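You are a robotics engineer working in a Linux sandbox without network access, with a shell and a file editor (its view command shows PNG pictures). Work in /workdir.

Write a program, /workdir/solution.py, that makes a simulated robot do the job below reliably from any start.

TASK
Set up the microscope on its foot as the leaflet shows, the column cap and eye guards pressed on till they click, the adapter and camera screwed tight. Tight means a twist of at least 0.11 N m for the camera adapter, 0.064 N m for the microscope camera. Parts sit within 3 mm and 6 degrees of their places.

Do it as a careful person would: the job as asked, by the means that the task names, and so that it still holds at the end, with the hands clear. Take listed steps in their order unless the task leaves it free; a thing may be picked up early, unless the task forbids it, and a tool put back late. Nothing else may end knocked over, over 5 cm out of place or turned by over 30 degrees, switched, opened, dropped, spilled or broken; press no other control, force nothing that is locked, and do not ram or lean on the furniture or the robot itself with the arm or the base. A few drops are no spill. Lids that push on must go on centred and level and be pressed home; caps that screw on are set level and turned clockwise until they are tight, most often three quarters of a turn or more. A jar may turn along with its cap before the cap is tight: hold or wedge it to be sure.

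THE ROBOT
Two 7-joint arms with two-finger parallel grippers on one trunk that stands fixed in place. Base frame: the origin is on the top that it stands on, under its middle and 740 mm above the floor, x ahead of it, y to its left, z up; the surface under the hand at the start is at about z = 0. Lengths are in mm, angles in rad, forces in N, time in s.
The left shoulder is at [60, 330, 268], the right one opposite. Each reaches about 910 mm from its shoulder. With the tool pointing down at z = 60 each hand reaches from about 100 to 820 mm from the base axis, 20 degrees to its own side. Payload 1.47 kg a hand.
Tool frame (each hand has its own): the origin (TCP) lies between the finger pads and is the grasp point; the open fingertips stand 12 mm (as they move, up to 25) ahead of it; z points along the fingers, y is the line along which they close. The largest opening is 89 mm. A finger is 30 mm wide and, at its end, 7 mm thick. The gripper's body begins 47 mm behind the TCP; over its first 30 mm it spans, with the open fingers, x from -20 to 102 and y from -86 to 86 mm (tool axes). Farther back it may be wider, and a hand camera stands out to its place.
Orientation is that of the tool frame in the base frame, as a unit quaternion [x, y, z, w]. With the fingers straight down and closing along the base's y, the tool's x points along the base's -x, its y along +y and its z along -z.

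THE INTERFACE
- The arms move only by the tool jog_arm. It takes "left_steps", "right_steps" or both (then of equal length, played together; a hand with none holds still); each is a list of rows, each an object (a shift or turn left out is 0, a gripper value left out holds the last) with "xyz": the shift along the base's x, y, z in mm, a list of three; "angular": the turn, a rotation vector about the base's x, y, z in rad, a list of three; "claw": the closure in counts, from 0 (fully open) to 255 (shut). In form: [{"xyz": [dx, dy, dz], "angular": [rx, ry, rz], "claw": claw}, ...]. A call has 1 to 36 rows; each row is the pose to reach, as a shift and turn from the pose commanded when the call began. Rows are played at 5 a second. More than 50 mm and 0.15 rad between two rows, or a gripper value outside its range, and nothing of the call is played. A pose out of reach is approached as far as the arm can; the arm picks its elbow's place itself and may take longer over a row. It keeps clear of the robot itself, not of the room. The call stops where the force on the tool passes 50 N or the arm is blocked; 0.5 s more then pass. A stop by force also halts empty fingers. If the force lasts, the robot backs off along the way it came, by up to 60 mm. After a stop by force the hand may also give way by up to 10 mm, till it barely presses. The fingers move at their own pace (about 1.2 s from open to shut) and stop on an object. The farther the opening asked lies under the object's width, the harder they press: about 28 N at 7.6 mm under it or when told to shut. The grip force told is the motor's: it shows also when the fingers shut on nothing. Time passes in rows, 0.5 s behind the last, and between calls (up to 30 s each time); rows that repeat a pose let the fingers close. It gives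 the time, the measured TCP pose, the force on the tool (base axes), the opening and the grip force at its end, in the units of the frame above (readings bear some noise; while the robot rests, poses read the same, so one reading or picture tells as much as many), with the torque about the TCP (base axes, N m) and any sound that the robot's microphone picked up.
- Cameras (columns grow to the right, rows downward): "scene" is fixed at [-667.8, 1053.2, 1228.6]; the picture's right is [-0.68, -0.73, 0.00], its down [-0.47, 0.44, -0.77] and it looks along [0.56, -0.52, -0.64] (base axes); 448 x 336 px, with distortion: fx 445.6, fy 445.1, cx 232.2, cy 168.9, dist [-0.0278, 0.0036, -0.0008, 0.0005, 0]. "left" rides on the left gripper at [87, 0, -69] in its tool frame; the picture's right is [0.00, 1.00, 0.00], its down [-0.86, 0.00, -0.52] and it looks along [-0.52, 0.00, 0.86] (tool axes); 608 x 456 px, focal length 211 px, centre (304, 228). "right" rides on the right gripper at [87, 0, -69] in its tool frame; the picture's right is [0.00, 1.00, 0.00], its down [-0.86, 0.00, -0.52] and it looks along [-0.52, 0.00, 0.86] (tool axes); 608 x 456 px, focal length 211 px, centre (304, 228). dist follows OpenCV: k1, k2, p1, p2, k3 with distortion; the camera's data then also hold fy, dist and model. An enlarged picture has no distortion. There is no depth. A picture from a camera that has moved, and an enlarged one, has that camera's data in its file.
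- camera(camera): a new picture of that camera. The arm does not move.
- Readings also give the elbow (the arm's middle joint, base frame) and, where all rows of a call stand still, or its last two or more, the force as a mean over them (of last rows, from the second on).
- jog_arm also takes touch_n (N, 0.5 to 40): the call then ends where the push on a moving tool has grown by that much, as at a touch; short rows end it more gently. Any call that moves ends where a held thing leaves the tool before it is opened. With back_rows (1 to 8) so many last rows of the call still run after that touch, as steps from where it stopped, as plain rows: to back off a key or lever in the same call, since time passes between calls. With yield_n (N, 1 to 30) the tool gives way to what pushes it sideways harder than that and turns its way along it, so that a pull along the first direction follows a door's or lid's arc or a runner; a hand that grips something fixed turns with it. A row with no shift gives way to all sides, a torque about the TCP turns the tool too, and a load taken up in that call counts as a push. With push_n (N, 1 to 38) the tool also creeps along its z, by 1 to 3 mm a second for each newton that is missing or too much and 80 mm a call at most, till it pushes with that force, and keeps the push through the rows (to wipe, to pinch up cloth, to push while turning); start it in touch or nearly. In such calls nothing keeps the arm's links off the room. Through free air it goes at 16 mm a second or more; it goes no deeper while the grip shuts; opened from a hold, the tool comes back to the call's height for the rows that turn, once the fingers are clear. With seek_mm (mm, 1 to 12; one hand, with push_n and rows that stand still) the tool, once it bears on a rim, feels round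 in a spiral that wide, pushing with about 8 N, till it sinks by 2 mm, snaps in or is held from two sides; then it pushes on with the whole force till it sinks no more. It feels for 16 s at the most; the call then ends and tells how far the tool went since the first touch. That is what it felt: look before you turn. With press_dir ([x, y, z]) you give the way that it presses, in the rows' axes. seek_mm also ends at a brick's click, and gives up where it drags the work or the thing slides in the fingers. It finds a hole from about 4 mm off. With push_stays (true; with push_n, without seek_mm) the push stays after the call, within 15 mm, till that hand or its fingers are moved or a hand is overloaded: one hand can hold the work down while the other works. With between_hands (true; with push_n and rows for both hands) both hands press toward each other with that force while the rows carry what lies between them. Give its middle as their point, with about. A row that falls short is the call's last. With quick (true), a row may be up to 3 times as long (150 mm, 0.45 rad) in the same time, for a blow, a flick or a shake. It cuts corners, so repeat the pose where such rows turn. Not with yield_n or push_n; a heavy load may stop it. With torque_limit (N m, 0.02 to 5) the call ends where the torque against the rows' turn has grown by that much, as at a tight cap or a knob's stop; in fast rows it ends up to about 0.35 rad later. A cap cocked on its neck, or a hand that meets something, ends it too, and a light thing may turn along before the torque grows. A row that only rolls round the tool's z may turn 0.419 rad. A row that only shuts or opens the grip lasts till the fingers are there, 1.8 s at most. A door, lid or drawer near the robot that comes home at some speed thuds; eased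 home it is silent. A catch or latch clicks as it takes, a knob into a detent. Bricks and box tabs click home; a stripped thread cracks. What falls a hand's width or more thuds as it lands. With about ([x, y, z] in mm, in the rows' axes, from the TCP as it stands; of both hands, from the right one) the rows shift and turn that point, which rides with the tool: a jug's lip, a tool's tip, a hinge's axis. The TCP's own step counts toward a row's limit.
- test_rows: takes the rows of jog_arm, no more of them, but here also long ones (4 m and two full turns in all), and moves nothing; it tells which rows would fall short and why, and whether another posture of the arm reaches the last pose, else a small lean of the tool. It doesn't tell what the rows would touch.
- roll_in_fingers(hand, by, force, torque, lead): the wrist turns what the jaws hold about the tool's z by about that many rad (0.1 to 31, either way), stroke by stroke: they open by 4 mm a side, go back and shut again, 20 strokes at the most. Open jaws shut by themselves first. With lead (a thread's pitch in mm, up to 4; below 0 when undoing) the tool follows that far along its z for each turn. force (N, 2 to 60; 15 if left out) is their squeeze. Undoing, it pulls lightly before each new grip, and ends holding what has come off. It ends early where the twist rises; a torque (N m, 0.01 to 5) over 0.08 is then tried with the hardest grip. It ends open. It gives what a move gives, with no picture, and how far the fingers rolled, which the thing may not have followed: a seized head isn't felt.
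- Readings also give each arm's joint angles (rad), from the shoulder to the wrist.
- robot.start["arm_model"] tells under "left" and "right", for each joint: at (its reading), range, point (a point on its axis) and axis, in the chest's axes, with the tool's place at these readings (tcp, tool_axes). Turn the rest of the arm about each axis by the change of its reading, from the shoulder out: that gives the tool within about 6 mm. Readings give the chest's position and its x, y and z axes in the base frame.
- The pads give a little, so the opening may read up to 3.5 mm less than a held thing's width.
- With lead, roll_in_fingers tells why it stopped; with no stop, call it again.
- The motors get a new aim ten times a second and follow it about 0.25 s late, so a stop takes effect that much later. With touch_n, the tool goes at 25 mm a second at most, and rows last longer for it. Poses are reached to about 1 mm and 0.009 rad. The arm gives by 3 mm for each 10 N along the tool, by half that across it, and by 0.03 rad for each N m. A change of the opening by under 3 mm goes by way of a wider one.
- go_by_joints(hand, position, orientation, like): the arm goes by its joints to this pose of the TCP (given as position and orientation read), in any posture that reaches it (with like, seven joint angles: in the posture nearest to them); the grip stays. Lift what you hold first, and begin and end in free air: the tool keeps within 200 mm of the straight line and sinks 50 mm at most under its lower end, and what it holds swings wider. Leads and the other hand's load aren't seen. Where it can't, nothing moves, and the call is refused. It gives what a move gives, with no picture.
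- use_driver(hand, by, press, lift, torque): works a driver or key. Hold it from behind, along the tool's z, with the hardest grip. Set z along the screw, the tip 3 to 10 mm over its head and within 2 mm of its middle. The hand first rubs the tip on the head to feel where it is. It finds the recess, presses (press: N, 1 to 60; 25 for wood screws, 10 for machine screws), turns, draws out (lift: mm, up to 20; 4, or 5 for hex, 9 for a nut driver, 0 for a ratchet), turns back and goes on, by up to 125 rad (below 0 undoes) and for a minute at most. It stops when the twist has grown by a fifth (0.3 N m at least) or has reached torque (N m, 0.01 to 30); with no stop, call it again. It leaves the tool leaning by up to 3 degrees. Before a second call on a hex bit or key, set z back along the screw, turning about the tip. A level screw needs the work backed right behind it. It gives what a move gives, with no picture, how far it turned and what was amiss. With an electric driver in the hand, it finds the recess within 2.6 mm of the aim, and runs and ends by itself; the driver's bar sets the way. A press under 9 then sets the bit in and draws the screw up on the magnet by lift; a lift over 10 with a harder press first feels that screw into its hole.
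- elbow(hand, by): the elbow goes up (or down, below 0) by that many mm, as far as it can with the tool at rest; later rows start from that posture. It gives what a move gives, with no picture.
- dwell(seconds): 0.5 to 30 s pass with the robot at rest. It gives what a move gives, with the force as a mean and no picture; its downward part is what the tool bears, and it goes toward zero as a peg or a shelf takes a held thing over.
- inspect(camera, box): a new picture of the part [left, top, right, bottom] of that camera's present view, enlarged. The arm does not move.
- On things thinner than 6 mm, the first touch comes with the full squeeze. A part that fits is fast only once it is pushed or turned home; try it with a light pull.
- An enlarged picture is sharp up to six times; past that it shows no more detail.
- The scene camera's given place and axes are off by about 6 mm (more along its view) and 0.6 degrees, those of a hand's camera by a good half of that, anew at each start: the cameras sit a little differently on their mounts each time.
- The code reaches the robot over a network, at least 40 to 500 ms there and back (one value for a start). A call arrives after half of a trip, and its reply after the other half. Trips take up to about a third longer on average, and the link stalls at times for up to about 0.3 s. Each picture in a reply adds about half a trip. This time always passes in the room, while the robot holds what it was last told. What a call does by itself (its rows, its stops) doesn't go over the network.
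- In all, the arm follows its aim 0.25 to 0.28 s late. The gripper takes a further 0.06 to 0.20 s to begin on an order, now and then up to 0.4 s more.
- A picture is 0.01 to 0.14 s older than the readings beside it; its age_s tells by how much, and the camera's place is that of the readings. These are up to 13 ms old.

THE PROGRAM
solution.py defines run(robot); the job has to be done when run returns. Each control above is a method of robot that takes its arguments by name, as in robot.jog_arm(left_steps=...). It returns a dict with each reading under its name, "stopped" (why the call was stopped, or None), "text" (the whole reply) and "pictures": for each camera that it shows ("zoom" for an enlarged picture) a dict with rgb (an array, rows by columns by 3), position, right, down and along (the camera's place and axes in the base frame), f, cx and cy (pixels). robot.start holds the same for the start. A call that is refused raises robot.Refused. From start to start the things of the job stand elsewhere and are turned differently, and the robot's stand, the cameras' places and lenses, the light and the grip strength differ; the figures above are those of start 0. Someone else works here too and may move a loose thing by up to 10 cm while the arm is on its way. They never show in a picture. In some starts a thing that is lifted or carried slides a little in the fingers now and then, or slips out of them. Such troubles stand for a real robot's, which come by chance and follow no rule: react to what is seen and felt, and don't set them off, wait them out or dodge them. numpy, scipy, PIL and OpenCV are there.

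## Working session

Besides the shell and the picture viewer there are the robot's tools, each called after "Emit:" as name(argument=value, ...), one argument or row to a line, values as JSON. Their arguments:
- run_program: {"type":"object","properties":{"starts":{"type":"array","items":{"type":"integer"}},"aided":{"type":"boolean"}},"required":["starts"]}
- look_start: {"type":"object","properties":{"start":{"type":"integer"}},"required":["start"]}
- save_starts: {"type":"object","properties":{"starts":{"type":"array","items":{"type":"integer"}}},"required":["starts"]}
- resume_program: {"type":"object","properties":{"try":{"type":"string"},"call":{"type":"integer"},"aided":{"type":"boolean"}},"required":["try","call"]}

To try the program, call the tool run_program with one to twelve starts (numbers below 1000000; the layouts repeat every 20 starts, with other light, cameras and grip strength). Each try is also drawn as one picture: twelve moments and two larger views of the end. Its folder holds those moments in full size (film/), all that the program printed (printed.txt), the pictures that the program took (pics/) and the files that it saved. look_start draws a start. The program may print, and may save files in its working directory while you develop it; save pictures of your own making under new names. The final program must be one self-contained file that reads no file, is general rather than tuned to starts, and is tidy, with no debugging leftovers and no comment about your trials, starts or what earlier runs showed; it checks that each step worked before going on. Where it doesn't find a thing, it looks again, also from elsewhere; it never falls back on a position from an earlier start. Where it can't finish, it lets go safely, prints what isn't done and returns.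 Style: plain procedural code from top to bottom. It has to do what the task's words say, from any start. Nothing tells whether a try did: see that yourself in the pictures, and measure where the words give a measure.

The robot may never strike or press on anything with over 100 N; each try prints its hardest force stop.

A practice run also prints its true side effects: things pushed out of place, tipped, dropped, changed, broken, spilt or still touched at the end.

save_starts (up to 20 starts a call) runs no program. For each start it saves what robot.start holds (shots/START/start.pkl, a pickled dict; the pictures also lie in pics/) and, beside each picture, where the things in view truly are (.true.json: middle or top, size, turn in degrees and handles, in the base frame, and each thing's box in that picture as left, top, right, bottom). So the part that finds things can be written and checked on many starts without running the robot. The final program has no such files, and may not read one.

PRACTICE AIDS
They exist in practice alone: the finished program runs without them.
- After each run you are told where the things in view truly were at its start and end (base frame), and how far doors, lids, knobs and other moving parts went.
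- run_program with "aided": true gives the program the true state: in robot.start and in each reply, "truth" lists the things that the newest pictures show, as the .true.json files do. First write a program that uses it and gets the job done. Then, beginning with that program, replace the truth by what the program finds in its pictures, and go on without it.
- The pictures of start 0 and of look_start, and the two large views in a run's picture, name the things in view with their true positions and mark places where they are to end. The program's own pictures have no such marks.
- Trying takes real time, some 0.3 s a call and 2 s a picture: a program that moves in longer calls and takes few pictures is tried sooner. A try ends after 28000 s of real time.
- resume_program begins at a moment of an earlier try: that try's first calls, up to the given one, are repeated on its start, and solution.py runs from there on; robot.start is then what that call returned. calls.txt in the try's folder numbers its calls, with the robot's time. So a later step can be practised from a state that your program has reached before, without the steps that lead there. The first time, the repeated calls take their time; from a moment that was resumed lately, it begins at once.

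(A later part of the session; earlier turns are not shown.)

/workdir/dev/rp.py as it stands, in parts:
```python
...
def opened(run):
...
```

```bash
cd /workdir; cat src/70_look.py
```

```text
# ------------------------------------------------------------------ getting about and looking

def tidy_elbow(robot, hand):
    """Raises an elbow that has swung out to the side."""
    if abs(readings[hand + '_joint angles'][2]) > 0.7:
        readings.update(robot.elbow(hand=hand, by=150))
        note('elbow', hand, np.array(readings[hand + '_joint angles']), np.array(readings[hand + '_elbow']))


def untangle(robot, hand):
    """Lifts a hand that is stuck, and takes it by its joints to its parking pose."""
    play(robot, hand, line(measured(hand), raised(hand, measured(hand), 400)))
    goal = shifted(parking(hand), [0, 0, 60])
    try:
        readings.update(robot.go_by_joints(hand=hand, position=goal[:3, 3].tolist(), like=posture(hand, goal)[0].tolist(),
                                           orientation=Rotation.from_matrix(goal[:3, :3]).as_quat().tolist()))
    except robot.Refused:
        readings.update(robot.elbow(hand=hand, by=150))
    note('untangled', hand, measured(hand), np.array(readings[hand + '_joint angles']))


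def park(robot, hand):
    if not parked(hand):
        tidy_elbow(robot, hand)
        if not play(robot, hand, route(hand, parking(hand)), 89):
            untangle(robot, hand)


def reachable(robot, hand, tool, way):
    """True if an empty hand can come in to a pose from way off; where not, later plans shun that pose."""
    park(robot, other_hand(hand))
    for _ in range(2):
        tidy_elbow(robot, hand)
        poses = route(hand, shifted(tool, way)) + line(shifted(tool, way), tool)
        reply = robot.test_rows(**rows_for(hand, poses[::-1][::len(poses) // 30 + 1][::-1]))
        if hand + ' hand would fall short' not in reply:
            return True
        note('UNREACHABLE', hand, tool, reply['text'][-260:])
        if parked(hand):
            break
        park(robot, hand)
    failures.append((hand, tool))
    return False


def travel(robot, hand, goal, gap=None, load=None):
    """Takes a hand to a goal, the other hand being parked first. True if it got there, with its load."""
    park(robot, other_hand(hand))
    for attempt in range(2):
        tidy_elbow(robot, hand)
        arrived = play(robot, hand, route(hand, goal, load), gap)
        note('travel', hand, goal, arrived, readings['stopped'], measured(hand)[:3, 3] - goal[:3, 3], np.array(readings[hand + '_joint angles']))
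        if arrived or attempt or 'force' in (readings['stopped'] or '') or load and not holding(hand, load):
            return arrived
        untangle(robot, hand)


def look(robot, hand, points=None):
    """A view from a hand's camera, enlarged to the given points."""
    view = {'hand': hand, 'tool': measured(hand), 'f': robot.start['pictures'][hand]['f'], 'centre': np.array([303.5, 227.5])}
    size = np.array([304., 228.])
    centre, half = size, size
    if points is not None:
        pixels = np.clip(project(view, points)[0], 0, 2 * size)
        half = size * np.clip((np.ptp(pixels, axis=0) / 2 + 14) / size, 1 / 6, 1).max()
        centre = np.clip((pixels.min(0) + pixels.max(0)) / 2, half, 2 * size - half)
    picture = robot.inspect(camera=hand, box=np.append(centre - half, centre + half).tolist())['pictures']['zoom']
    return view_of(hand, picture, readings[hand + '_position'], readings[hand + '_finger_gap'])


def bounds(kind, pose, margin=0):
    """Points that enclose a part."""
    return carry(pose, corners(kind) + margin * np.sign(corners(kind) - middle(kind)))


def neighbours(thing):
    return [(other['kind'], other['pose']) for other in things
            if other is not thing and other['kind'] + thing['kind'] != 'footfoot' and norm(centre_of(other) - centre_of(thing)) < 260]


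def survey(robot):
    """Pictures of the whole table from both hands."""
    views = []
    for hand in HANDS:
        high = shifted(measured(hand), [0, 0, max(0, 320 - measured(hand)[2, 3])])
        play(robot, hand, line(measured(hand), high) + arc(hand, high, parking(hand)), 89)
        views.append(look(robot, hand))
    for hand in HANDS:
        side = SIDE[hand]
        for x, y, yaw in ((300, 243, -90), (490, 137, 90), (490, 487, 90)):
            goal = hanging(x, side * y, 320, side * yaw)
            play(robot, hand, arc(hand, measured(hand), goal) + [goal])
            views.append(look(robot, hand))
        if hand == HANDS[0]:
            play(robot, hand, arc(hand, measured(hand), parking(hand)))
    return views


def look_at(robot, hands, point, earlier):
    """Takes one of these hands to where its camera sees a point, from another side than the earlier poses.

    Gives that hand, or None.
    """
    for _ in range(4):
        best = 9, None, None
        for hand, rise, away, yaw in itertools.product(hands, (0, 85, 175), (0, 80, 160, 240), range(0, 360, 30)):
            tool = hanging(point[0], point[1], max(215, point[2] + 110) + rise, yaw) @ frame(away - 20)
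            cost = away / 200 + rise / 150 + 0.4 * parked(hand) + 2 * sum(1 + tool[:3, 0] @ T[:3, 0] for T in earlier)
            extra, found = best_stance(hand, tool[None], 89, 0 * UP, things, min(4, best[0] - cost))
            if found is not None:
                best = cost + extra, hand, tool
        _, hand, tool = best
        if hand is None:
            break
        if reachable(robot, hand, tool, 0 * UP):
            earlier.append(tool)
            return hand if travel(robot, hand, tool, 89) and play(robot, hand, [tool]) else None
    return None


def calibrate(robot, foot, far_views):
    """Finds how the cameras sit on their mounts, from far views and new close ones of the foot. True if that is it."""
    views = []
    for hand in HANDS[::-1]:
        earlier = []
        for _ in range(3):
            if look_at(robot, [hand], centre_of(foot), earlier):
                views.append(look(robot, hand, bounds('foot', foot['pose'], 5)))
    fits = [[hunt_edges(view, 'foot', pose, pose, [6, 6, 5, 0.2, 0.2, 1.5]) for view in views] for pose in turned(foot['pose'], 2)]
    poses, supports = zip(*max(fits, key=lambda fits: sum(support for _, support in fits)))
    weights = np.repeat(supports, 3) ** 4
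    effects = np.vstack([np.hstack([np.eye(3, 2)] + [-camera_pose(view)[:3, :3] * (view['hand'] == hand) for hand in HANDS])
                         for view in views])
    shifts = np.linalg.lstsq(effects * weights[:, None], np.ravel([pose[:3, 3] for pose in poses]) * weights)[0]
    mounts.update(left=MOUNT @ frame(*shifts[2:5]), right=MOUNT @ frame(*shifts[5:]))
    pose = frame(*shifts[:2], 0, np.degrees(turn_of(poses[np.argmax(supports)])[2]))
    foot['pose'], support = fit_resting(views + far_views, 'foot', pose, 3, calibrate=True)
    note('calibrated', foot['pose'], support, supports, [inv(MOUNT) @ mounts[hand] for hand in HANDS])
    return support > SEEN


def get_to_know(robot):
    """Finds the table, the foot, the loose parts and what else is in the way. True if the foot was found."""
    views = survey(robot)
    for hand in HANDS:
        learn_table_tint(hand, [view for view in views if view['hand'] == hand])
    find_table(views)
    for _, pose in spot(views, 'foot', np.eye(4), room['table'])[:3]:
        mounts.update(left=MOUNT, right=MOUNT)
        foot = {'kind': 'foot', 'pose': fit_resting(views, 'foot', pose, 7)[0], 'on': None}
        things[:] = [foot]
        map_clutter(views)
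        if calibrate(robot, foot, views):
            built.append(foot)
            take_stock(views, 0.58, [0])
            take_stock(views, 0.42, [0, -20, 20, -40, 40])
            map_clutter(views)
            note(room['table'], [(thing['kind'], thing['pose']) for thing in things], [kind for kind in GRIPS if wanted(kind)])
            return True
    return False


def claims_in(view, kind, place):
    """Where the colours round a place suggest a part, in any rest, on the table or on the foot; the likeliest first."""
    region, claims = np.repeat(place[:2], 2) + [-190, 190, -190, 190], []
    known = built * (kind != 'foot') + [thing for thing in loose() if colour_fit([view], thing['kind'], thing['pose']) > 0.55]
    levels = {'foot': [0], 'board': [0, STAND, 18, 31]}.get(kind, [0, 18.5])
    for level, rest in itertools.product(levels, rests(kind)[:1 if kind == 'foot' else None]):
        if level < 15 or norm(place[:2] - centre_of(built[0])[:2]) < 250:
            for score, pose in spot([view], kind, shifted(rest, level * UP), region, known)[:4]:
                thing = {'kind': kind, 'pose': pose, 'merit': score}
                beneath = np.append(centre_of(thing)[:2], level - 2)
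                borne = level < 15 or any(distance_to(SHAPES[part['kind']], carry(inv(part['pose']), beneath)) < 3 for part in built)
                if score > 0.5 and borne and not any(overlaps(thing, other) for other in known):
                    claims.append(thing)
    return sorted(claims, key=lambda claim: -claim['merit'])


def hunt_loose(view, thing, spread=(4, 4, 0.04, 0.02, 0.02, 6)):
    """Fits a loose part that has slid or turned on what it rests on."""
    return hunt_edges(view, thing['kind'], thing['pose'], frame(*centre_of(thing)), spread, neighbours(thing))


def confirm(views, guesses):
    """Of guesses at how a part rests, the pose that all the views bear out best, or None. It may lean on something."""
    best = 1.15, 0, None
    for spread, handicap in (([4, 4, 0.04, 0.02, 0.02, 6], 0), ([3, 3, 3, 9, 9, 5], 0.08)):
        for guess, view in itertools.product(guesses if best[1] < 0.72 else [], views):
            kind, axes, others = guess['kind'], frame(*centre_of(guess)), neighbours(guess)
            pose = fit_edges(views, kind, hunt_loose(view, guess, spread)[0], axes, spread, 2, others)[0]
            support = min(fit_edges([one], kind, pose, axes, np.repeat([0.3, 0.1], 3), 1.2, others)[1] for one in views) - handicap
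            merit = support + colour_fit(views, kind, pose)
            note('  confirm', pose, support, merit)
            if support > 0.45 and merit > best[0] and bounds(kind, pose)[:, 2].min() > -2.5:
                best = merit, support, pose
    return best[2]


def recognise(robot, hand, kind, place):
    """Looks round a place for a part from where a hand is. Gives its pose if a look from another side confirms one, else None."""
    claims, finds = claims_in(look(robot, hand), kind, place), []
    while claims and len(finds) < 3 and not any(merit > 1.5 for merit, *_ in finds):
        near = [claim for claim in claims if norm(centre_of(claim) - centre_of(claims[0])) < 1.3 * radius(kind)]
        claims = [claim for claim in claims if all(claim is not other for other in near)]
        view = look(robot, hand, bounds(kind, near[0]['pose'], 12))
        for claim in near[:7]:
            claim['pose'], support = hunt_loose(view, claim)
            claim['merit'] += support
        near = sorted(near[:7], key=lambda claim: -claim['merit'])
        note('recognise', kind, [(claim['pose'], claim['merit']) for claim in near])
        finds.append((near[0]['merit'], view, near[:4]))
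    for merit, view, guesses in sorted(finds, key=lambda find: -find[0])[:2]:
        hand = merit > 1 and look_at(robot, HANDS, centre_of(guesses[0]), [view['tool']])
        pose = confirm([view, look(robot, hand, bounds(kind, guesses[0]['pose'], 12))], guesses) if hand else None
        if pose is not None:
            return pose
    return None


def search(robot, kind, place, hand=None):
    """Looks for a part at a place, first from where a hand is, then from other sides and all over the table."""
    x0, x1, y0, y1 = np.clip(room['table'], [0, 0, -800, -800], 800)
    grid = itertools.product(np.linspace(x0 + 100, x1 - 140, 3), np.linspace(y0 + 100, y1 - 100, 6))
    earlier = []
    for k, point in enumerate([place[:2]] * 3 + sorted(map(np.array, grid), key=lambda point: norm(point - place[:2]))):
        if k or not hand:
            hand = look_at(robot, HANDS, np.append(point, 0), earlier if k < 3 else [])
        pose = recognise(robot, hand, kind, point) if hand else None
        if pose is None:
            continue
        if kind == 'foot':
            shift_fitted(built[0], pose @ inv(built[0]['pose']))
        else:
            found = {'kind': kind, 'pose': pose}
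            things[:] = [thing for thing in things if 'on' in thing or not overlaps(found, thing)] + [found]
            room['clutter'][norm(GRID - centre_of(found)[:2]) < radius(kind) + 25] = 0
        return True
    return False


def shift_fitted(thing, change):
    """Moves a fitted part, and all that is built on it."""
    thing['pose'] = change @ thing['pose']
    for other in things:
        if other.get('on') is thing:
            shift_fitted(other, change)


def measure_fitted(view, thing):
    """Brings a fitted part's pose up to date, after that of the part that bears it. True if it was seen."""
    for part in filter(None, (thing['on'], thing)):
        axes = part['pose'] @ frame(*middle(part['kind']))
        pose, support = hunt_edges(view, part['kind'], part['pose'], axes, [1.6, 1.6, 0.8, 0.6, 0.6, 1.5], neighbours(part))
        note('  measured', part['kind'], inv(axes) @ pose @ frame(*middle(part['kind'])), support)
        if support > SEEN:
            shift_fitted(part, pose @ inv(part['pose']))
    return support > SEEN


def measure_held(view, thing):
    """Measures how a part lies between the fingers. True if it was seen."""
    pose, support = hunt_edges(view, thing['kind'], view['tool'] @ thing['held'], view['tool'] @ frame(z=12),
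                               [4, 0.4, 6, 0.3, 8, 0.5])
    note('  held', thing['kind'], inv(view['tool']) @ pose @ inv(thing['held']), support)
    if support > SEEN:
        thing.update(pose=pose, held=inv(view['tool']) @ pose)
    return support > SEEN


def measure_seated(view, thing, step):
    """Looks for a part in its seat or on the way into it. True if it was seen."""
    seat, fits = seat_of(step), []
    for lift, spread in [(0, np.ones(6))] + [(z, [1.5, 1.5, 3, 2, 2, 2]) for z in np.arange(2, step['depth'] + 4, 7)]:
        pose = seat @ frame(z=lift)
        fits.append(hunt_edges(view, thing['kind'], pose, pose @ frame(*middle(thing['kind'])), spread, neighbours(thing)))
        if fits[-1][1] > 0.72:
            break
    pose, support = max(fits, key=lambda fit: fit[1])
    note('  seated', thing['kind'], inv(seat) @ pose, support)
    if support > SEEN:
        thing.update(pose=pose, way=seat[:3, 2] * max(step['depth'] + HOVER - (inv(seat) @ pose)[2, 3], 50))
    return support > SEEN
```

```bash
cd /workdir; cat src/80_job.py
```

```text
# ------------------------------------------------------------------ handling

def grip_to(robot, hand, gap):
    play(robot, hand, [measured(hand)], gap)


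def holding(hand, thing):
    return 'held' in thing and -4 < readings[hand + '_finger_gap'] - thing['width'] < 3


def forget(thing):
    things[:] = [other for other in things if other is not thing]


def let_go(robot, hand, thing, way):
    """Opens the fingers a little and draws the hand back by way."""
    grip_to(robot, hand, min(89, max(thing['width'], readings[hand + '_finger_gap']) + 10))
    thing.pop('held', None)
    goal = shifted(measured(hand), way)
    play(robot, hand, line(measured(hand), goal, 15) + [goal])


def take(robot, plan):
    """Looks at a part from just above it, grips it and lifts it. True if the hand holds it."""
    hand, thing = plan['hand'], plan['thing']
    kind, way = thing['kind'], way_out(thing)
    thing.update(pose=plan['start'], width=plan['width'])
    tool = thing['pose'] @ plan['tool']
    if not travel(robot, hand, shifted(tool, way), plan['gap']):
        failures.append((hand, tool))
        return False
    settle(robot, hand, shifted(tool, way), 3)
    if 'way' not in thing:
        pose, support = hunt_loose(look(robot, hand, bounds(kind, thing['pose'], 3)), thing)
        note('seen', kind, pose, support, apart(pose, thing['pose']))
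        if support < (0.42 if norm(carry(pose, middle(kind)) - centre_of(thing)) < 2 else SEEN):
            forget(thing)
            search(robot, kind, centre_of(thing), hand)
            return False
        if SYMMETRY[kind] > 4 and abs(pose[2, 2]) > 0.95:
            pose = pose @ frame(yaw=-np.degrees(turn_of(inv(thing['pose']) @ pose)[2]))
        thing['pose'], (distance, angle) = pose, apart(pose, thing['pose'])
        if distance > 6 or angle > 10:
            return False
    tool = thing['pose'] @ plan['tool']
    above = shifted(tool, way)
    if kind == 'board' and abs(thing['pose'][2, 3] - STAND) > 3:
        play(robot, hand, line(measured(hand), above) + line(above, shifted(tool, -2.5 * UP), 3), touch_n=3)
    elif play(robot, hand, line(measured(hand), above) + line(above, tool, 5), touch_n=6):
        settle(robot, hand, tool, 1.2)
    if apart(measured(hand), tool)[0] < 4:
        grip_to(robot, hand, 0)
        thing['held'] = inv(measured(hand)) @ thing['pose']
        thing['held'][1, 3] = inv(plan['tool'])[1, 3]
        note('gripped', measured(hand)[:3, 3] - tool[:3, 3], readings[hand + '_finger_gap'], readings[hand + '_grasp_force'], np.array(readings[hand + '_ft_force']))
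        if holding(hand, thing):
            play(robot, hand, line(tool, shifted(tool, thing.pop('way', [0, 0, 30])), 10))
        if holding(hand, thing):
            return True
    note('MISSED', kind, readings['stopped'], measured(hand)[:3, 3] - tool[:3, 3], readings[hand + '_finger_gap'])
    failures.extend([(hand, tool), (kind, plan['tool'])])
    let_go(robot, hand, thing, (above - measured(hand))[:3, 3])
    thing.pop('way', None)
    return False


def set_down(robot, hand, thing, pose):
    """Stands a held part on the table in a pose, feeling for the table. True if it did."""
    if not travel(robot, hand, shifted(pose, [0, 0, 35]) @ inv(thing['held']), load=thing):
        failures.append((hand, pose @ inv(thing['held'])))
        return False
    play(robot, hand, [measured(hand)])
    measure_held(look(robot, hand, bounds(thing['kind'], measured(hand) @ thing['held'], 6)), thing)
    above, below = (shifted(pose, [0, 0, z]) @ inv(thing['held']) for z in (20, -4))
    play(robot, hand, line(measured(hand), above, 8) + line(above, below, 2.5), touch_n=4)
    note('set down', thing['kind'], measured(hand) @ thing['held'], measured(hand)[2, 3] - below[2, 3] - 4, said())
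    if not holding(hand, thing):
        return False
    if measured(hand)[2, 3] > below[2, 3] + 16:
        failures.append((hand, below))
        room['clutter'][norm(GRID - carry(pose, middle(thing['kind']))[:2]) < 40] = 30
        return False
    thing['pose'] = pose
    let_go(robot, hand, thing, -50 * measured(hand)[:3, 2])
    return True


def put_aside(robot, hand, thing):
    """Sets a held part on a free spot, the same way up, in whichever turn suits the hand."""
    thing['pose'] = measured(hand) @ thing['held']
    for place in free_spots(thing):
        if holding(hand, thing):
            poses = resting_at(thing, place)
            _, k = best_stance(hand, poses @ inv(thing['held']), thing['width'] + 10, 40 * UP, all_but(thing), 12)
            if k is not None:
                set_down(robot, hand, thing, poses[k])


def retrace(robot, hand, way):
    """Takes a hand back to the start of the way that it came in by."""
    nearest = np.argmin([sum(apart(measured(hand), pose)) for pose in way])
    play(robot, hand, way[nearest::-1])


def hand_over(robot, plan):
    """Passes a part to the other hand, which takes it by its top. Gives the hand that has it then."""
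    giver, taker, thing, second = plan['hand'], other_hand(plan['hand']), plan['thing'], plan['second']
    tool = plan['end'] @ plan['tool']
    ways = {giver: offering(giver, tool)}
    ways[giver] += line(ways[giver][-1], tool, 25)
    if not travel(robot, giver, ways[giver][0], load=thing):
        return giver
    if play(robot, giver, ways[giver] + [tool]) and holding(giver, thing):
        thing['pose'] = measured(giver) @ thing['held']
        measure_held(look(robot, giver, bounds(thing['kind'], thing['pose'], 8)), thing)
        goal = thing['pose'] @ second['tool']
        ways[taker] = offering(taker, goal)
        if play(robot, taker, route(taker, ways[taker][0]) + ways[taker], min(89, second['width'] + 14)):
            ways[taker] += line(ways[taker][-1], goal, 5)
            if holding(giver, thing) and play(robot, taker, line(measured(taker), goal, 5), touch_n=4):
                settle(robot, taker, goal, 1)
                grip_to(robot, taker, 0)
                note('passed', inv(goal) @ measured(taker), readings[taker + '_finger_gap'], second['width'], np.array(readings[taker + '_ft_force']), said())
                if holding(taker, dict(thing, width=second['width'])):
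                    thing.update(held=inv(measured(taker)) @ thing['pose'], width=second['width'])
                    giver, taker = taker, giver
        note('HANDOVER', giver != plan['hand'], inv(goal) @ measured(other_hand(plan['hand'])), said())
        grip_to(robot, taker, min(89, readings[taker + '_finger_gap'] + 14))
        retrace(robot, taker, ways[taker])
        park(robot, taker)
    if giver == plan['hand']:
        failures.extend([(giver, tool), (thing['kind'], second['tool'])])
    retrace(robot, giver, ways[giver])
    return giver


def press(robot, hand, axis, force, **options):
    """Pushes against an axis' direction. True if a click was heard."""
    play(robot, hand, [measured(hand)] * 7, push_n=force, press_dir=(-axis).tolist(), **options)
    return clicked()


def clicked():
    return 'snap' in readings.pop('heard', '')


def screw_on(robot, hand, thing, step):
    """Turns a held part clockwise in strokes. True once its thread has run home and twice resisted with the step's torque."""
    key, resisted, total = hand + " joints allow a turn about the tool's z of", False, 0
    for _ in range(14):
        start = measured(hand)
        part = start @ thing['held']
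        angles = np.arange(0.05, 0.8, 0.05) if resisted else np.arange(0.08, min(np.pi, readings[key][0] - 0.3), 0.08)
        rows = [part @ frame(yaw=-np.degrees(angle)) @ inv(thing['held']) for angle in angles]
        play(robot, hand, rows, push_n=5, torque_limit=step['torque'])
        total += apart(start, measured(hand))[1]
        note('turned', apart(start, measured(hand))[1], total, measured(hand), np.array(readings[hand + '_wrist_torque']), np.array(readings[hand + '_ft_force']), readings[key], said())
        stopped = 'torque' in (readings['stopped'] or '')
        if stopped and resisted and total > 270:
            return True
        resisted = stopped
        grip_to(robot, hand, 72)
        part = measured(hand) @ thing['held']
        angles = np.arange(0, min(np.pi * (readings[key][0] < 3.5), -readings[key][1] - 0.3) // (np.pi / 2) * 90 + 1, 7.5)
        play(robot, hand, [part @ frame(yaw=angle) @ inv(thing['held']) for angle in angles])
        grip_to(robot, hand, 0)
        if not holding(hand, thing):
            break
    return False


def insert(robot, hand, thing, step):
    """Lowers a held part into its seat, feels for the way in if need be and presses it home. True if it is."""
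    seat = seat_of(step)
    axis, home = seat[:3, 2], seat @ inv(thing['held'])

    def to_go(tag=None):
        off = carry(inv(seat), (measured(hand) @ thing['held'])[:3, 3])
        if tag:
            note(tag, off, np.array(readings[hand + '_ft_force']) @ seat[:3, :3], np.array(readings[hand + '_wrist_torque']) @ seat[:3, :3], readings[hand + '_finger_gap'], said())
        return off[2] - step.get('short', 0)

    start, entered, stop = (shifted(home, axis * z) for z in (step['depth'] + 3.5, step['depth'] - 5, step.get('short', -3)))
    play(robot, hand, line(measured(hand), start, 6))
    settle(robot, hand, start, 0.7)
    to_go('aligned')
    readings.pop('heard', None)
    play(robot, hand, line(start, entered, 1.5) + line(entered, stop, 5), touch_n=5)
    click = clicked()
    to_go('touch')
    stalls = 0
    while holding(hand, thing) and not click and to_go() > 1.2 and stalls < 2:
        before = to_go()
        if stalls == 0:
            click = press(robot, hand, axis, 8, **({'yield_n': 1} if step['depth'] - before > 8 and before > 6 else {}))
        elif before > 1.5 + step.get('thread', 0) and step['depth'] > 3:
            click = press(robot, hand, axis, step['force'], seek_mm=3)
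        to_go('seek' if stalls else 'push')
        stalls = stalls + 1 if to_go() > before - 1 else 0
    for force in (step['force'], step['force'] + 6) if 'click' in step else ():
        if holding(hand, thing) and not click:
            click = press(robot, hand, axis, force)
            to_go('press')
    if not holding(hand, thing):
        return False
    if 'click' in step:
        return click
    if 'torque' in step:
        return to_go() < step['thread'] + 1.5 and screw_on(robot, hand, thing, step)
    if to_go() > 1.5:
        view = look(robot, hand, bounds(thing['kind'], measured(hand) @ thing['held'], 6))
        measure_held(view, thing)
    return -3 < to_go() < 1.5


def put(robot, hand, thing, step):
    """Brings a held part to its place on the part that bears it, and fits it. True if that worked."""
    lift = frame(z=step['depth'] + HOVER)
    if travel(robot, hand, seat_of(step) @ lift @ inv(thing['held']), load=thing):
        for _ in range(3):
            play(robot, hand, [measured(hand)])
            thing['pose'] = measured(hand) @ thing['held']
            mouth = carry(seat_of(step) @ lift, corners(thing['kind']) * [1.4, 1.4, 0] - [0, 0, 30])
            view = look(robot, hand, np.vstack([bounds(thing['kind'], thing['pose'], 3), mouth]))
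            if not (holding(hand, thing) and measure_held(view, thing) and measure_fitted(view, built[step['on']])):
                break
            if insert(robot, hand, thing, step):
                return True
            if not holding(hand, thing):
                break
            rise = step['depth'] + HOVER - (inv(seat_of(step)) @ measured(hand) @ thing['held'])[2, 3]
            play(robot, hand, line(measured(hand), shifted(measured(hand), seat_of(step)[:3, 2] * rise), 5), yield_n=1)
    return False


def in_place(thing, seat, slack):
    off = inv(seat) @ thing['pose']
    point = middle(thing['kind'])
    angle = np.degrees(np.arccos(min(off[2, 2], 1))) if SYMMETRY[thing['kind']] > 2 else apart(seat, thing['pose'])[1]
    return norm(carry(off, point) - point) < slack and angle < 2 * slack


def seated(robot, hand, thing, step, last, slack):
    """Looks at a seat after the hand has left it, and again from another side unless the part sits home.

    Gives whether it does, or None if it isn't seen there.
    """
    verdict = None
    for again in (False, True):
        hand = look_at(robot, HANDS, seat_of(step)[:3, 3], [measured(hand)]) if again else hand
        if hand and not verdict:
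            view = look(robot, hand, np.vstack([bounds(thing['kind'], seat_of(step), 8), bounds(thing['kind'], last)]))
            thing['pose'] = thing['pose'] if verdict is False else seat_of(step)
            measure_fitted(view, built[step['on']])
            if measure_seated(view, thing, step):
                verdict = in_place(thing, seat_of(step), slack)
        if verdict:
            break
    return verdict


def check_foot(robot):
    """Makes sure that the foot stands where it is thought to, and finds it again if not."""
    foot = built[0]
    hand = look_at(robot, HANDS, centre_of(foot), [])
    if hand and not measure_fitted(look(robot, hand, bounds('foot', foot['pose'], 5)), foot):
        search(robot, 'foot', centre_of(foot), hand)


def next_carry(robot, step):
    """The easiest carry toward a step that the arm can really make, or None."""
    for _ in range(20):
        plan = plan_step(step)
        note('PLAN', step['kind'], plan['cost'], plan.get('hand'), plan.get('tool'), plan.get('relay') and (plan['thing']['kind'], plan['end']), 'second' in plan and (plan['width'], plan['second']['width'], plan['second']['tool'], plan['end']))
        if 'hand' not in plan:
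            break
        if (('second' in plan or reachable(robot, plan['hand'], plan['end'] @ plan['tool'], plan['way_in']))
                and reachable(robot, plan['hand'], plan['start'] @ plan['tool'], way_out(plan['thing']))):
            return plan
    return None


def carry_out(robot, plan, step):
    """Makes one planned carry and sees what came of it. True if the step's part then sits in its place."""
    hand, thing, fitted = plan['hand'], plan['thing'], False
    if 'second' in plan:
        hand = hand_over(robot, plan)
    elif 'relay' in plan:
        set_down(robot, hand, thing, plan['end'])
    else:
        fitted = put(robot, hand, thing, step)
    if not fitted and holding(hand, thing):
        failures.append((hand, plan['end'] @ plan['tool']))
        put_aside(robot, hand, thing)
        if 'held' not in thing and 'second' not in plan:
            check_foot(robot)
    if 'held' not in thing:
        return False
    last = measured(hand) @ thing['held']
    note('RELEASE' if fitted else 'LOST', last, readings[hand + '_finger_gap'], said())
    let_go(robot, hand, thing, 55 * (seat_of(step)[:3, 2] if fitted else UP))
    if thing['kind'] == step['kind'] and norm((last - seat_of(step))[:2, 3]) < 60:
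        home = seated(robot, hand, thing, step, last, 4 if fitted else 2.5)
        if fitted if 'click' in step or 'torque' in step else home:
            thing['on'] = built[step['on']]
            built.append(thing)
            return True
        if home is not None:
            return False
    forget(thing)
    search(robot, thing['kind'], last[:3, 3], hand)
    return False


def do_step(robot, step):
    """Fits the part of one step, trying again as things turn out. True if it sits in its place."""
    kind, place, puzzled = step['kind'], centre_of(built[0]), False
    failures.clear()
    for _ in range(12):
        if not loose(kind) and not search(robot, kind, place):
            break
        plan = next_carry(robot, step)
        if plan:
            if take(robot, plan) and carry_out(robot, plan, step):
                return True
        elif puzzled:
            break
        else:
            puzzled, place = True, centre_of(loose(kind)[0])
            forget(loose(kind)[0])
            failures.clear()
            search(robot, kind, place)
    return False


# ------------------------------------------------------------------ the job

# The leaflet's steps: each part, the number of the step whose part bears it, its seat on that part,
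# how far before the seat the two first meet, and the push that brings it home.
STEPS = [{'kind': 'clamp', 'on': 0, 'seat': frame(0, -15, 18), 'depth': 2, 'force': 10},
         {'kind': 'board', 'on': 1, 'seat': frame(z=12.5), 'depth': 2.5, 'force': 5},
         {'kind': 'lamp', 'on': 0, 'seat': frame(-64, -15, 18), 'depth': 13.3, 'force': 15},
         {'kind': 'lamp', 'on': 0, 'seat': frame(64, -15, 18, 180), 'depth': 13.3, 'force': 15},
         {'kind': 'column', 'on': 0, 'seat': frame(0, 80, 18), 'depth': 60, 'force': 15},
         {'kind': 'sleeve', 'on': 5, 'seat': frame(z=60), 'depth': 134, 'force': 10, 'short': 48},
         {'kind': 'bracket', 'on': 5, 'seat': frame(z=96), 'depth': 98, 'force': 15},
         {'kind': 'cap', 'on': 5, 'seat': frame(z=186), 'depth': 8, 'force': 20, 'click': True},
         {'kind': 'zoom', 'on': 7, 'seat': frame(0, -95, -11.7), 'depth': 30, 'force': 12},
         {'kind': 'head', 'on': 9, 'seat': frame(z=83), 'depth': 13, 'force': 12},
         {'kind': 'eyepiece', 'on': 10, 'seat': TUBES[0] @ frame(z=-20), 'depth': 20, 'force': 12},
         {'kind': 'eyepiece', 'on': 10, 'seat': TUBES[1] @ frame(z=-20), 'depth': 20, 'force': 12},
         {'kind': 'guard', 'on': 11, 'seat': frame(z=44), 'depth': 5, 'force': 16, 'click': True},
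         {'kind': 'guard', 'on': 12, 'seat': frame(z=44), 'depth': 5, 'force': 16, 'click': True},
         {'kind': 'adapter', 'on': 10, 'seat': frame(0, 22.4, 50), 'depth': 5, 'force': 8, 'thread': 3, 'torque': 0.15},
         {'kind': 'camera', 'on': 15, 'seat': frame(z=27.4, yaw=-4), 'depth': 7.1, 'force': 8, 'thread': 3, 'torque': 0.09}]


def clear_hands(robot):
    """Puts down whatever a hand still holds, and parks both."""
    for hand in sorted(HANDS, key=parked):
        for thing in loose():
            if holding(hand, thing):
                put_aside(robot, hand, thing)
        park(robot, hand)


def run(robot):
    readings.update(robot.start)
    mounts.update(left=MOUNT, right=MOUNT)
    try:
        if get_to_know(robot):
            for kind in filter(wanted, SHAPES):
                search(robot, kind, centre_of(built[0]))
            while len(built) <= len(STEPS) and do_step(robot, STEPS[len(built) - 1]):
                pass
    except robot.Refused as reason:
        print('The robot refused a call:', reason)
    if built:
        clear_hands(robot)
    undone = ['foot'] * (not built) + [step['kind'] for step in STEPS[max(0, len(built) - 1):]]
    print('Not done: ' + ', '.join(undone) if undone else 'The microscope is set up.')
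```

```bash
cd /workdir; grep -n "STEP" runs/025_start78/log.txt; python dev/lg.py 025_start78 'STEP 12' 0 140 220; cat runs/025_start78/printed.txt; ls runs/025_start78
```

```text
9:54 t116 STEP 1 clamp 02:38:21 cpu 57 rss 279
22:71 t176 STEP 2 board 02:39:25 cpu 60 rss 279
37:91 t226 STEP 3 lamp 02:40:31 cpu 70 rss 279
52:115 t275 STEP 4 lamp 02:41:36 cpu 74 rss 279
65:131 t304 STEP 5 column 02:42:17 cpu 76 rss 279
78:149 t336 STEP 6 sleeve 02:42:59 cpu 80 rss 279
93:166 t370 STEP 7 bracket 02:43:46 cpu 84 rss 279
110:189 t416 STEP 8 cap 02:44:50 cpu 89 rss 279
126:207 t449 STEP 9 zoom 02:45:36 cpu 91 rss 279
143:228 t489 STEP 10 head 02:46:27 cpu 95 rss 279
160:246 t523 STEP 11 eyepiece 02:47:21 cpu 101 rss 279
325:494 t1078 STEP 12 eyepiece 02:58:23 cpu 252 rss 279
494 STEP 12 eyepiece 02:58:23 cpu 252 rss 279
502 recognise eyepiece (([302,141,0][-1.9,0,0] 1.18
507 confirm [297,152,0.0][-3.4,0,0.0] 0.08 0.42
512 recognise eyepiece (([299,79,33][40,-11,90] 1.21
519 confirm [300,84,33][61,-11,90] 0.1 0.67
543 recognise eyepiece (([562,-213,14][-36,-11,90] 1.05))
550 confirm [564,-221,14][-43,-11,90] 0.3 0.75
576 recognise eyepiece (([534,-328,14][13,-11,90] 1.1
585 confirm [535,-328,14][12,-11,90] 0.28 0.74
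603 recognise eyepiece (([544,-200,49][-80,0,-180] 1.0
629 recognise eyepiece (([438,649,14][65,-11,90] 1.03
636 confirm [442,655,21][56,-19,112] 0.17 0.79
651 recognise eyepiece (([233,-661,14][88,-11,90] 1.06
657 confirm [232,-664,14][92,-11,90] 0.07 0.59
663 recognise eyepiece (([555,-381,14][-173,-11,90] 1.12
670 confirm [552,-399,14][-176,-11,90] 0.26 0.72
703 END real 2148 cpu 397 rss 279

18 lines
Not done: eyepiece, guard, guard, adapter, camera
calls.pkl
calls.txt
film
film.png
log.txt
pics
printed.txt
solution.py
state_115.pkl
state_131.pkl
state_149.pkl
state_166.pkl
state_189.pkl
state_207.pkl
state_228.pkl
state_246.pkl
state_494.pkl
state_54.pkl
state_71.pkl
state_91.pkl
```

```bash
cd /workdir/dev; cat rp.py | head -60; python - <<'E'
from rp import *
C,L,view=opened('025_start78')
for i in range(253,259):
    n,k,r=C[i]
    print(i,n,{a:(len(b) if isinstance(b,list) else b) for a,b in k.items()}, r.get('left_finger_gap'), r.get('left_grasp_force'), ' | '.join(l for l in r['text'].split('\n') if not l.startswith(('left','right','chest')))[:400])
E
```

```text
"""helpers to replay views of a recorded run"""
from data import *
import re
def note(*a): print(*[np.round(x,2) if isinstance(x,(np.ndarray,float)) else x for x in a])
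def P(T): return str(np.round(T[:3,3],1).tolist())+str(np.round(Rotation.from_matrix(T[:3,:3]).as_euler('ZYX',degrees=True),1).tolist())
def parse(s):
    return [frame(*eval(a),*eval(b)) for a,b in re.findall(r'(\[[-\d., ]+\])(\[[-\d., ]+\])',s)]
def opened(run):
    C=load('/workdir/runs/'+run); readings.update(C[0][2])
    L=open('/workdir/runs/'+run+'/log.txt').read().split('\n')
    T=parse([l for l in L if ' calibrated ' in l][-1]); mounts.update(left=MOUNT@T[1],right=MOUNT@T[2])
    V={}; rd=dict(C[0][2])
    for i,(n,k,r) in enumerate(C):
        if isinstance(r,dict):
            rd.update(r)
            if n=='inspect': V[i]=(k['camera'],r['pictures']['zoom'],rd[k['camera']+'_position'],rd[k['camera']+'_finger_gap'])
    first=[view_of(*V[i]) for i in sorted(V)[:8]]
    for h in HANDS: learn_table_tint(h,[v for v in first if v['hand']==h])
    find_table(first)
    return C,L,lambda i:view_of(*V[i])
def overlay(v,kind,pose,others=()):
    im=np.uint8(255*(np.clip(v['image'],0,255)/255.)**0.8)[...,::-1].copy()
    p,t,r=visible_edges(v,kind,pose,others)
    if len(p):
        for (x,y),rim in zip(project(v,carry(pose,p))[0],r): im[int(np.clip(y+.5,0,455)),int(np.clip(x+.5,0,607))]=(0,0,255) if rim else (0,255,0)
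    return im
def show(ims,n=3):
    ims=list(ims)
    while len(ims)%n: ims.append(0*ims[0])
    cv2.imwrite('/workdir/v/a.png',np.vstack([np.hstack(ims[i:i+n]) for i in range(0,len(ims),n)]))
253 jog_arm {'left_steps': 1} 29.6 28.2 time: 539.3
254 jog_arm {'left_steps': 4} 27.4 28.1 time: 540.9
255 jog_arm {'left_steps': 18} 25.6 27.6 time: 545.5
256 jog_arm {'left_steps': 1} 40.2 0.1 time: 547.3 | heard: thud
257 jog_arm {'left_steps': 5} 40.2 0.1 time: 549.1
258 inspect {'camera': 'left', 'box': 4} None None 3.72 times; it has an f, cx and cy of its own
```

View /workdir/runs/025_start78/film.png

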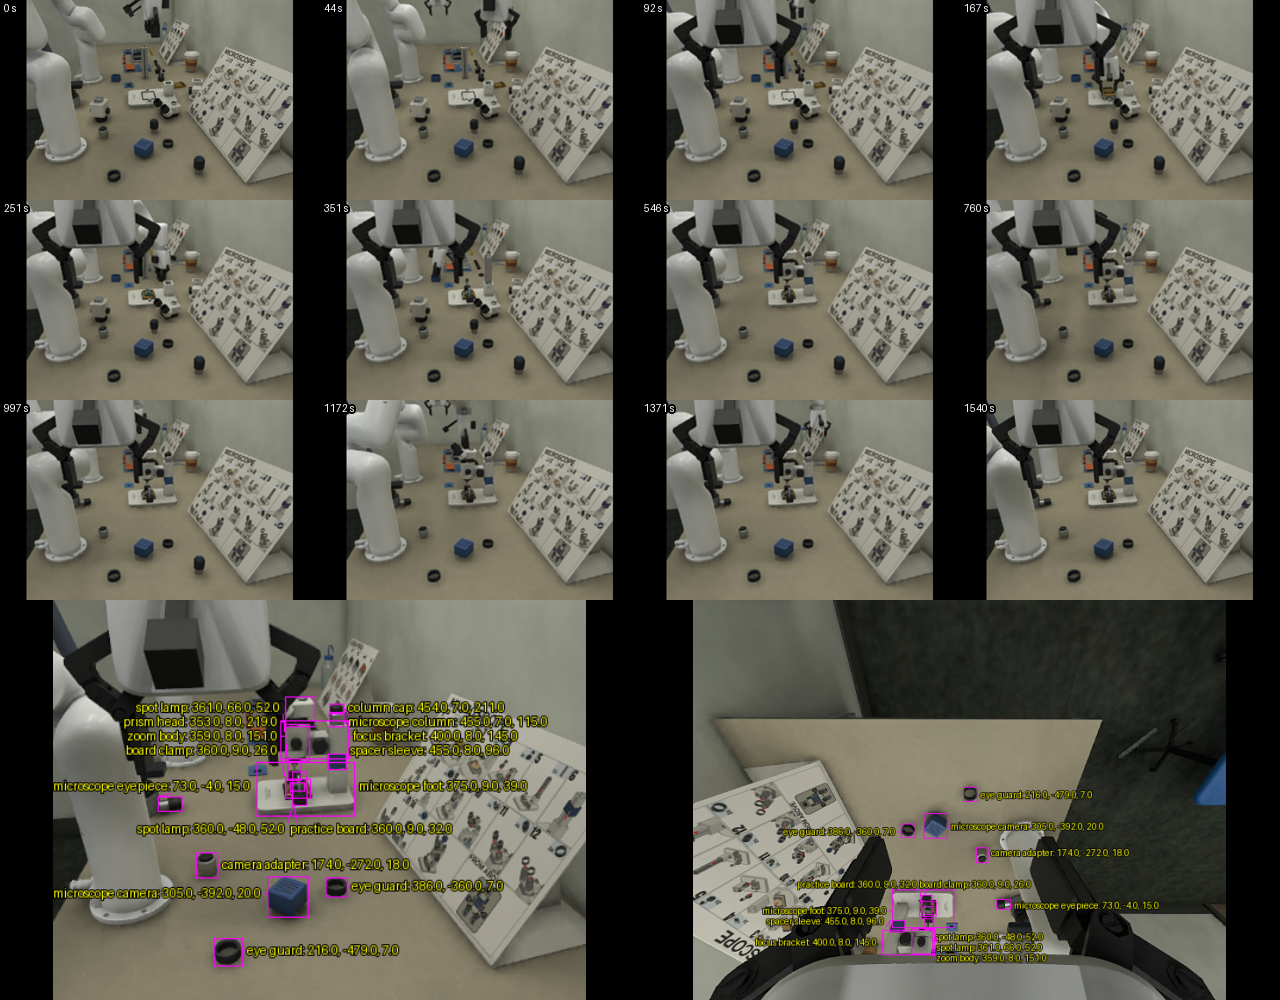

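```bash
cd /workdir; grep -H "LOST" runs/0{1[4-9],2[0-25]}_*/log.txt | sed 's/runs.//; s/.log.txt//' | cut -c1-200; echo; grep -H "MISSED" runs/0{2[0-25]}_*/log.txt | sed 's/runs.//; s/.log.txt//' | cut -c1-200
```

```text
015_start13:56 t185 LOST 16.4
019_start40:73 t198 LOST [356.7, 246.6, 79.9][-90.0, 0.2, -0.1] 0.1 stopped in row 10 (left hand): the held thing left the tool; the commanded pose is now the measured one
019_start44:61 t195 LOST [348.5, -136.5, 66.4][-93.5, 0.4, -0.4] 0.1 stopped in row 1 (left hand): the held thing left the tool; the commanded pose is now the measured one
019_start51:302 t622 LOST [389.0, -690.3, 76.3][6.5, -1.2, -1.0] 0.0 stopped in row 3 (right hand): the held thing left the tool; the commanded pose is now the measured one
021_start53:311 t706 LOST [281.2, -159.6, 283.3][179.1, -1.5, 10.3] 0.2 heard: thud | stopped in row 17 (left hand): the held thing left the tool; the commanded pose is now the measured one
021_start53:462 t1076 LOST [82.0, -122.6, 32.0][167.9, -0.0, 0.0] 0.0 stopped in row 1 (right hand): the held thing left the tool; the commanded pose is now the measured one
021_start54:104 t254 LOST [312.7, 19.2, 80.9][-90.8, 0.5, 0.1] 0.0 stopped in row 6 (left hand): the held thing left the tool; the commanded pose is now the measured one
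021_start54:211 t599 LOST [464.7, -300.7, 177.8][-82.3, 0.1, 0.0] 0.1 stopped in row 7 (right hand): the held thing left the tool; the commanded pose is now the measured one
021_start55:109 t304 LOST [487.1, -168.2, 76.9][-45.9, -0.5, 0.3] 0.1 stopped in row 7 (right hand): the held thing left the tool; the commanded pose is now the measured one
021_start61:314 t980 LOST [354.3, 48.9, 44.1][-96.6, 0.2, 0.0] 29.8 
021_start62:76 t194 LOST [301.9, -92.2, 67.9][-75.0, -0.3, -0.1] 0.1 stopped in row 8 (left hand): the held thing left the tool; the commanded pose is now the measured one
021_start62:410 t1036 LOST [374.9, -322.4, 309.6][-14.9, -2.8, 19.8] 0.0 stopped in row 2 (right hand): the held thing left the tool; the commanded pose is now the measured one
025_start73:86 t221 LOST [569.4, 129.3, 31.9][-14.7, 0.7, -0.1] 0.0 head pan, tilt: [0.161, 1.11] | heard: thud | stopped in row 19 (left hand): the held thing left the tool; the commanded pose is now
025_start76:230 t517 LOST [264.1, -466.4, 182.1][43.4, 0.1, -0.0] 0.1 heard: thud | stopped in row 16 (right hand): the held thing left the tool; the commanded pose is now the measured one
025_start78:255 t546 LOST [307.1, -24.5, 262.4][-90.8, -0.2, 36.4] 25.6 
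025_start83:68 t189 LOST [269.5, -120.1, 39.4][0.2, -12.5, -0.2] 54.0 stopped in row 2 (left hand): the force on the tool changed by as much as was asked; the commanded pose now lies on the row's line
025_start83:322 t714 LOST [421.2, 13.9, 316.1][-152.6, -1.5, 9.8] 0.3 heard: thud | stopped in row 17 (left hand): the held thing left the tool; the commanded pose is now the measured one
025_start83:491 t1128 LOST [384.4, -100.0, 29.2][74.6, 0.0, -0.4] 0.0 stopped in row 4 (right hand): the force on the tool changed by as much as was asked; the commanded pose now lies on the row's lin
grep: runs/0{2[0-25]}_*/log.txt: No such file or directory
```

```bash
cd /workdir; cat dev/st2.py; python dev/st2.py 025; grep -H " held " runs/025*/log.txt | sed 's/runs.//; s/.log.txt//' | python -c "
import sys,re
for l in sys.stdin:
    m=re.findall(r'\[([-\d., ]+)\]',l)
    a,b=[eval('['+x+']') for x in m[:2]]
    if max(map(abs,a))>3 or max(map(abs,b))>3 or float(l.split()[-1])<0.6: print(l.strip()[:160])
"
```

```text
import re,glob,sys
for f in sorted(sum([glob.glob('/workdir/runs/%s*/log.txt'%p) for p in sys.argv[1:]],[])):
    L=open(f).read().split('\n'); o=[]; cur=None
    for l in L:
        w=l.split()
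        if len(w)<3: continue
        if w[2] in('STEP','END'):
            if cur: o.append('%s%d%s'%(cur[0][:3],int(w[0])-cur[1],''.join(cur[2])))
            cur=(w[4],int(w[0]),[]) 
        elif cur:
            k={'LOST':'L','MISSED':'M','untangled':'U','set':'r','REFUSED':'X','HANDOVER':'H'}.get(w[2])
            if k: cur[2].append(k)
    print(f.split('/')[-2][-3:].strip('t'),' '.join(o))
72 cla18 boa35r lam18 lam18 col20 sle19 bra38r cap22 zoo22 hea21 eye19 eye20 gua19 gua19 ada76r cam64
73 cla22 boa43L lam23 lam38M col40 sle21 bra24 cap47M zoo77r hea18 eye20 eye22 gua24 gua42r ada63 cam72M
74 cla18 boa18 lam19 lam17 col22 sle21 bra57r cap21 zoo19 hea15 eye18 eye22 gua21 gua44r ada67 cam62
75 cla22 boa18 lam20 lam26 col21 sle22 bra24 cap21 zoo20 hea21 eye20 eye19 gua18 gua23 ada63 cam70
76 cla19 boa23 lam22 lam20 col22 sle17 bra23 cap18 zoo39L hea19 eye22 eye20 gua38r gua38r ada63 cam65
77 cla19 boa19 lam16 lam19 col20 sle21 bra22 cap37r zoo30 hea21 eye19 eye17 gua20 gua40r ada64 cam58
78 cla17 boa20 lam24 lam16 col18 sle17 bra23 cap18 zoo21 hea18 eye248L eye209
79 cla29M boa19 lam22 lam19 col21 sle22 bra23 cap46M zoo27 hea24 eye18 eye22 gua20 gua20 ada66 cam64
80 cla19 boa19 lam20 lam16 col20 sle19 bra20 cap17 zoo20 hea30 eye23 eye18 gua20 gua38r ada62 cam62
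81 cla17 boa17 lam19 lam139XUrMUr col34 sle26 bra25 cap22 zoo24 hea28 eye27M eye56 gua23 gua24 ada61 cam68
82 cla19 boa20 lam28 lam24 col34 sle31 bra19 cap19 zoo18 hea28 eye20 eye20 gua21 gua33r ada62 cam67
83 cla48rL boa24 lam21 lam21 col21 sle20 bra24 cap19 zoo23 hea19 eye19 eye121LHr gua20 gua20 ada148rLHr cam65Traceback (most recent call last):
  File "<string>", line 6, in <module>
    if max(map(abs,a))>3 or max(map(abs,b))>3 or float(l.split()[-1])<0.6: print(l.strip()[:160])
                                                 ~~~~~^^^^^^^^^^^^^^^
ValueError: could not convert string to float: 'one'
```

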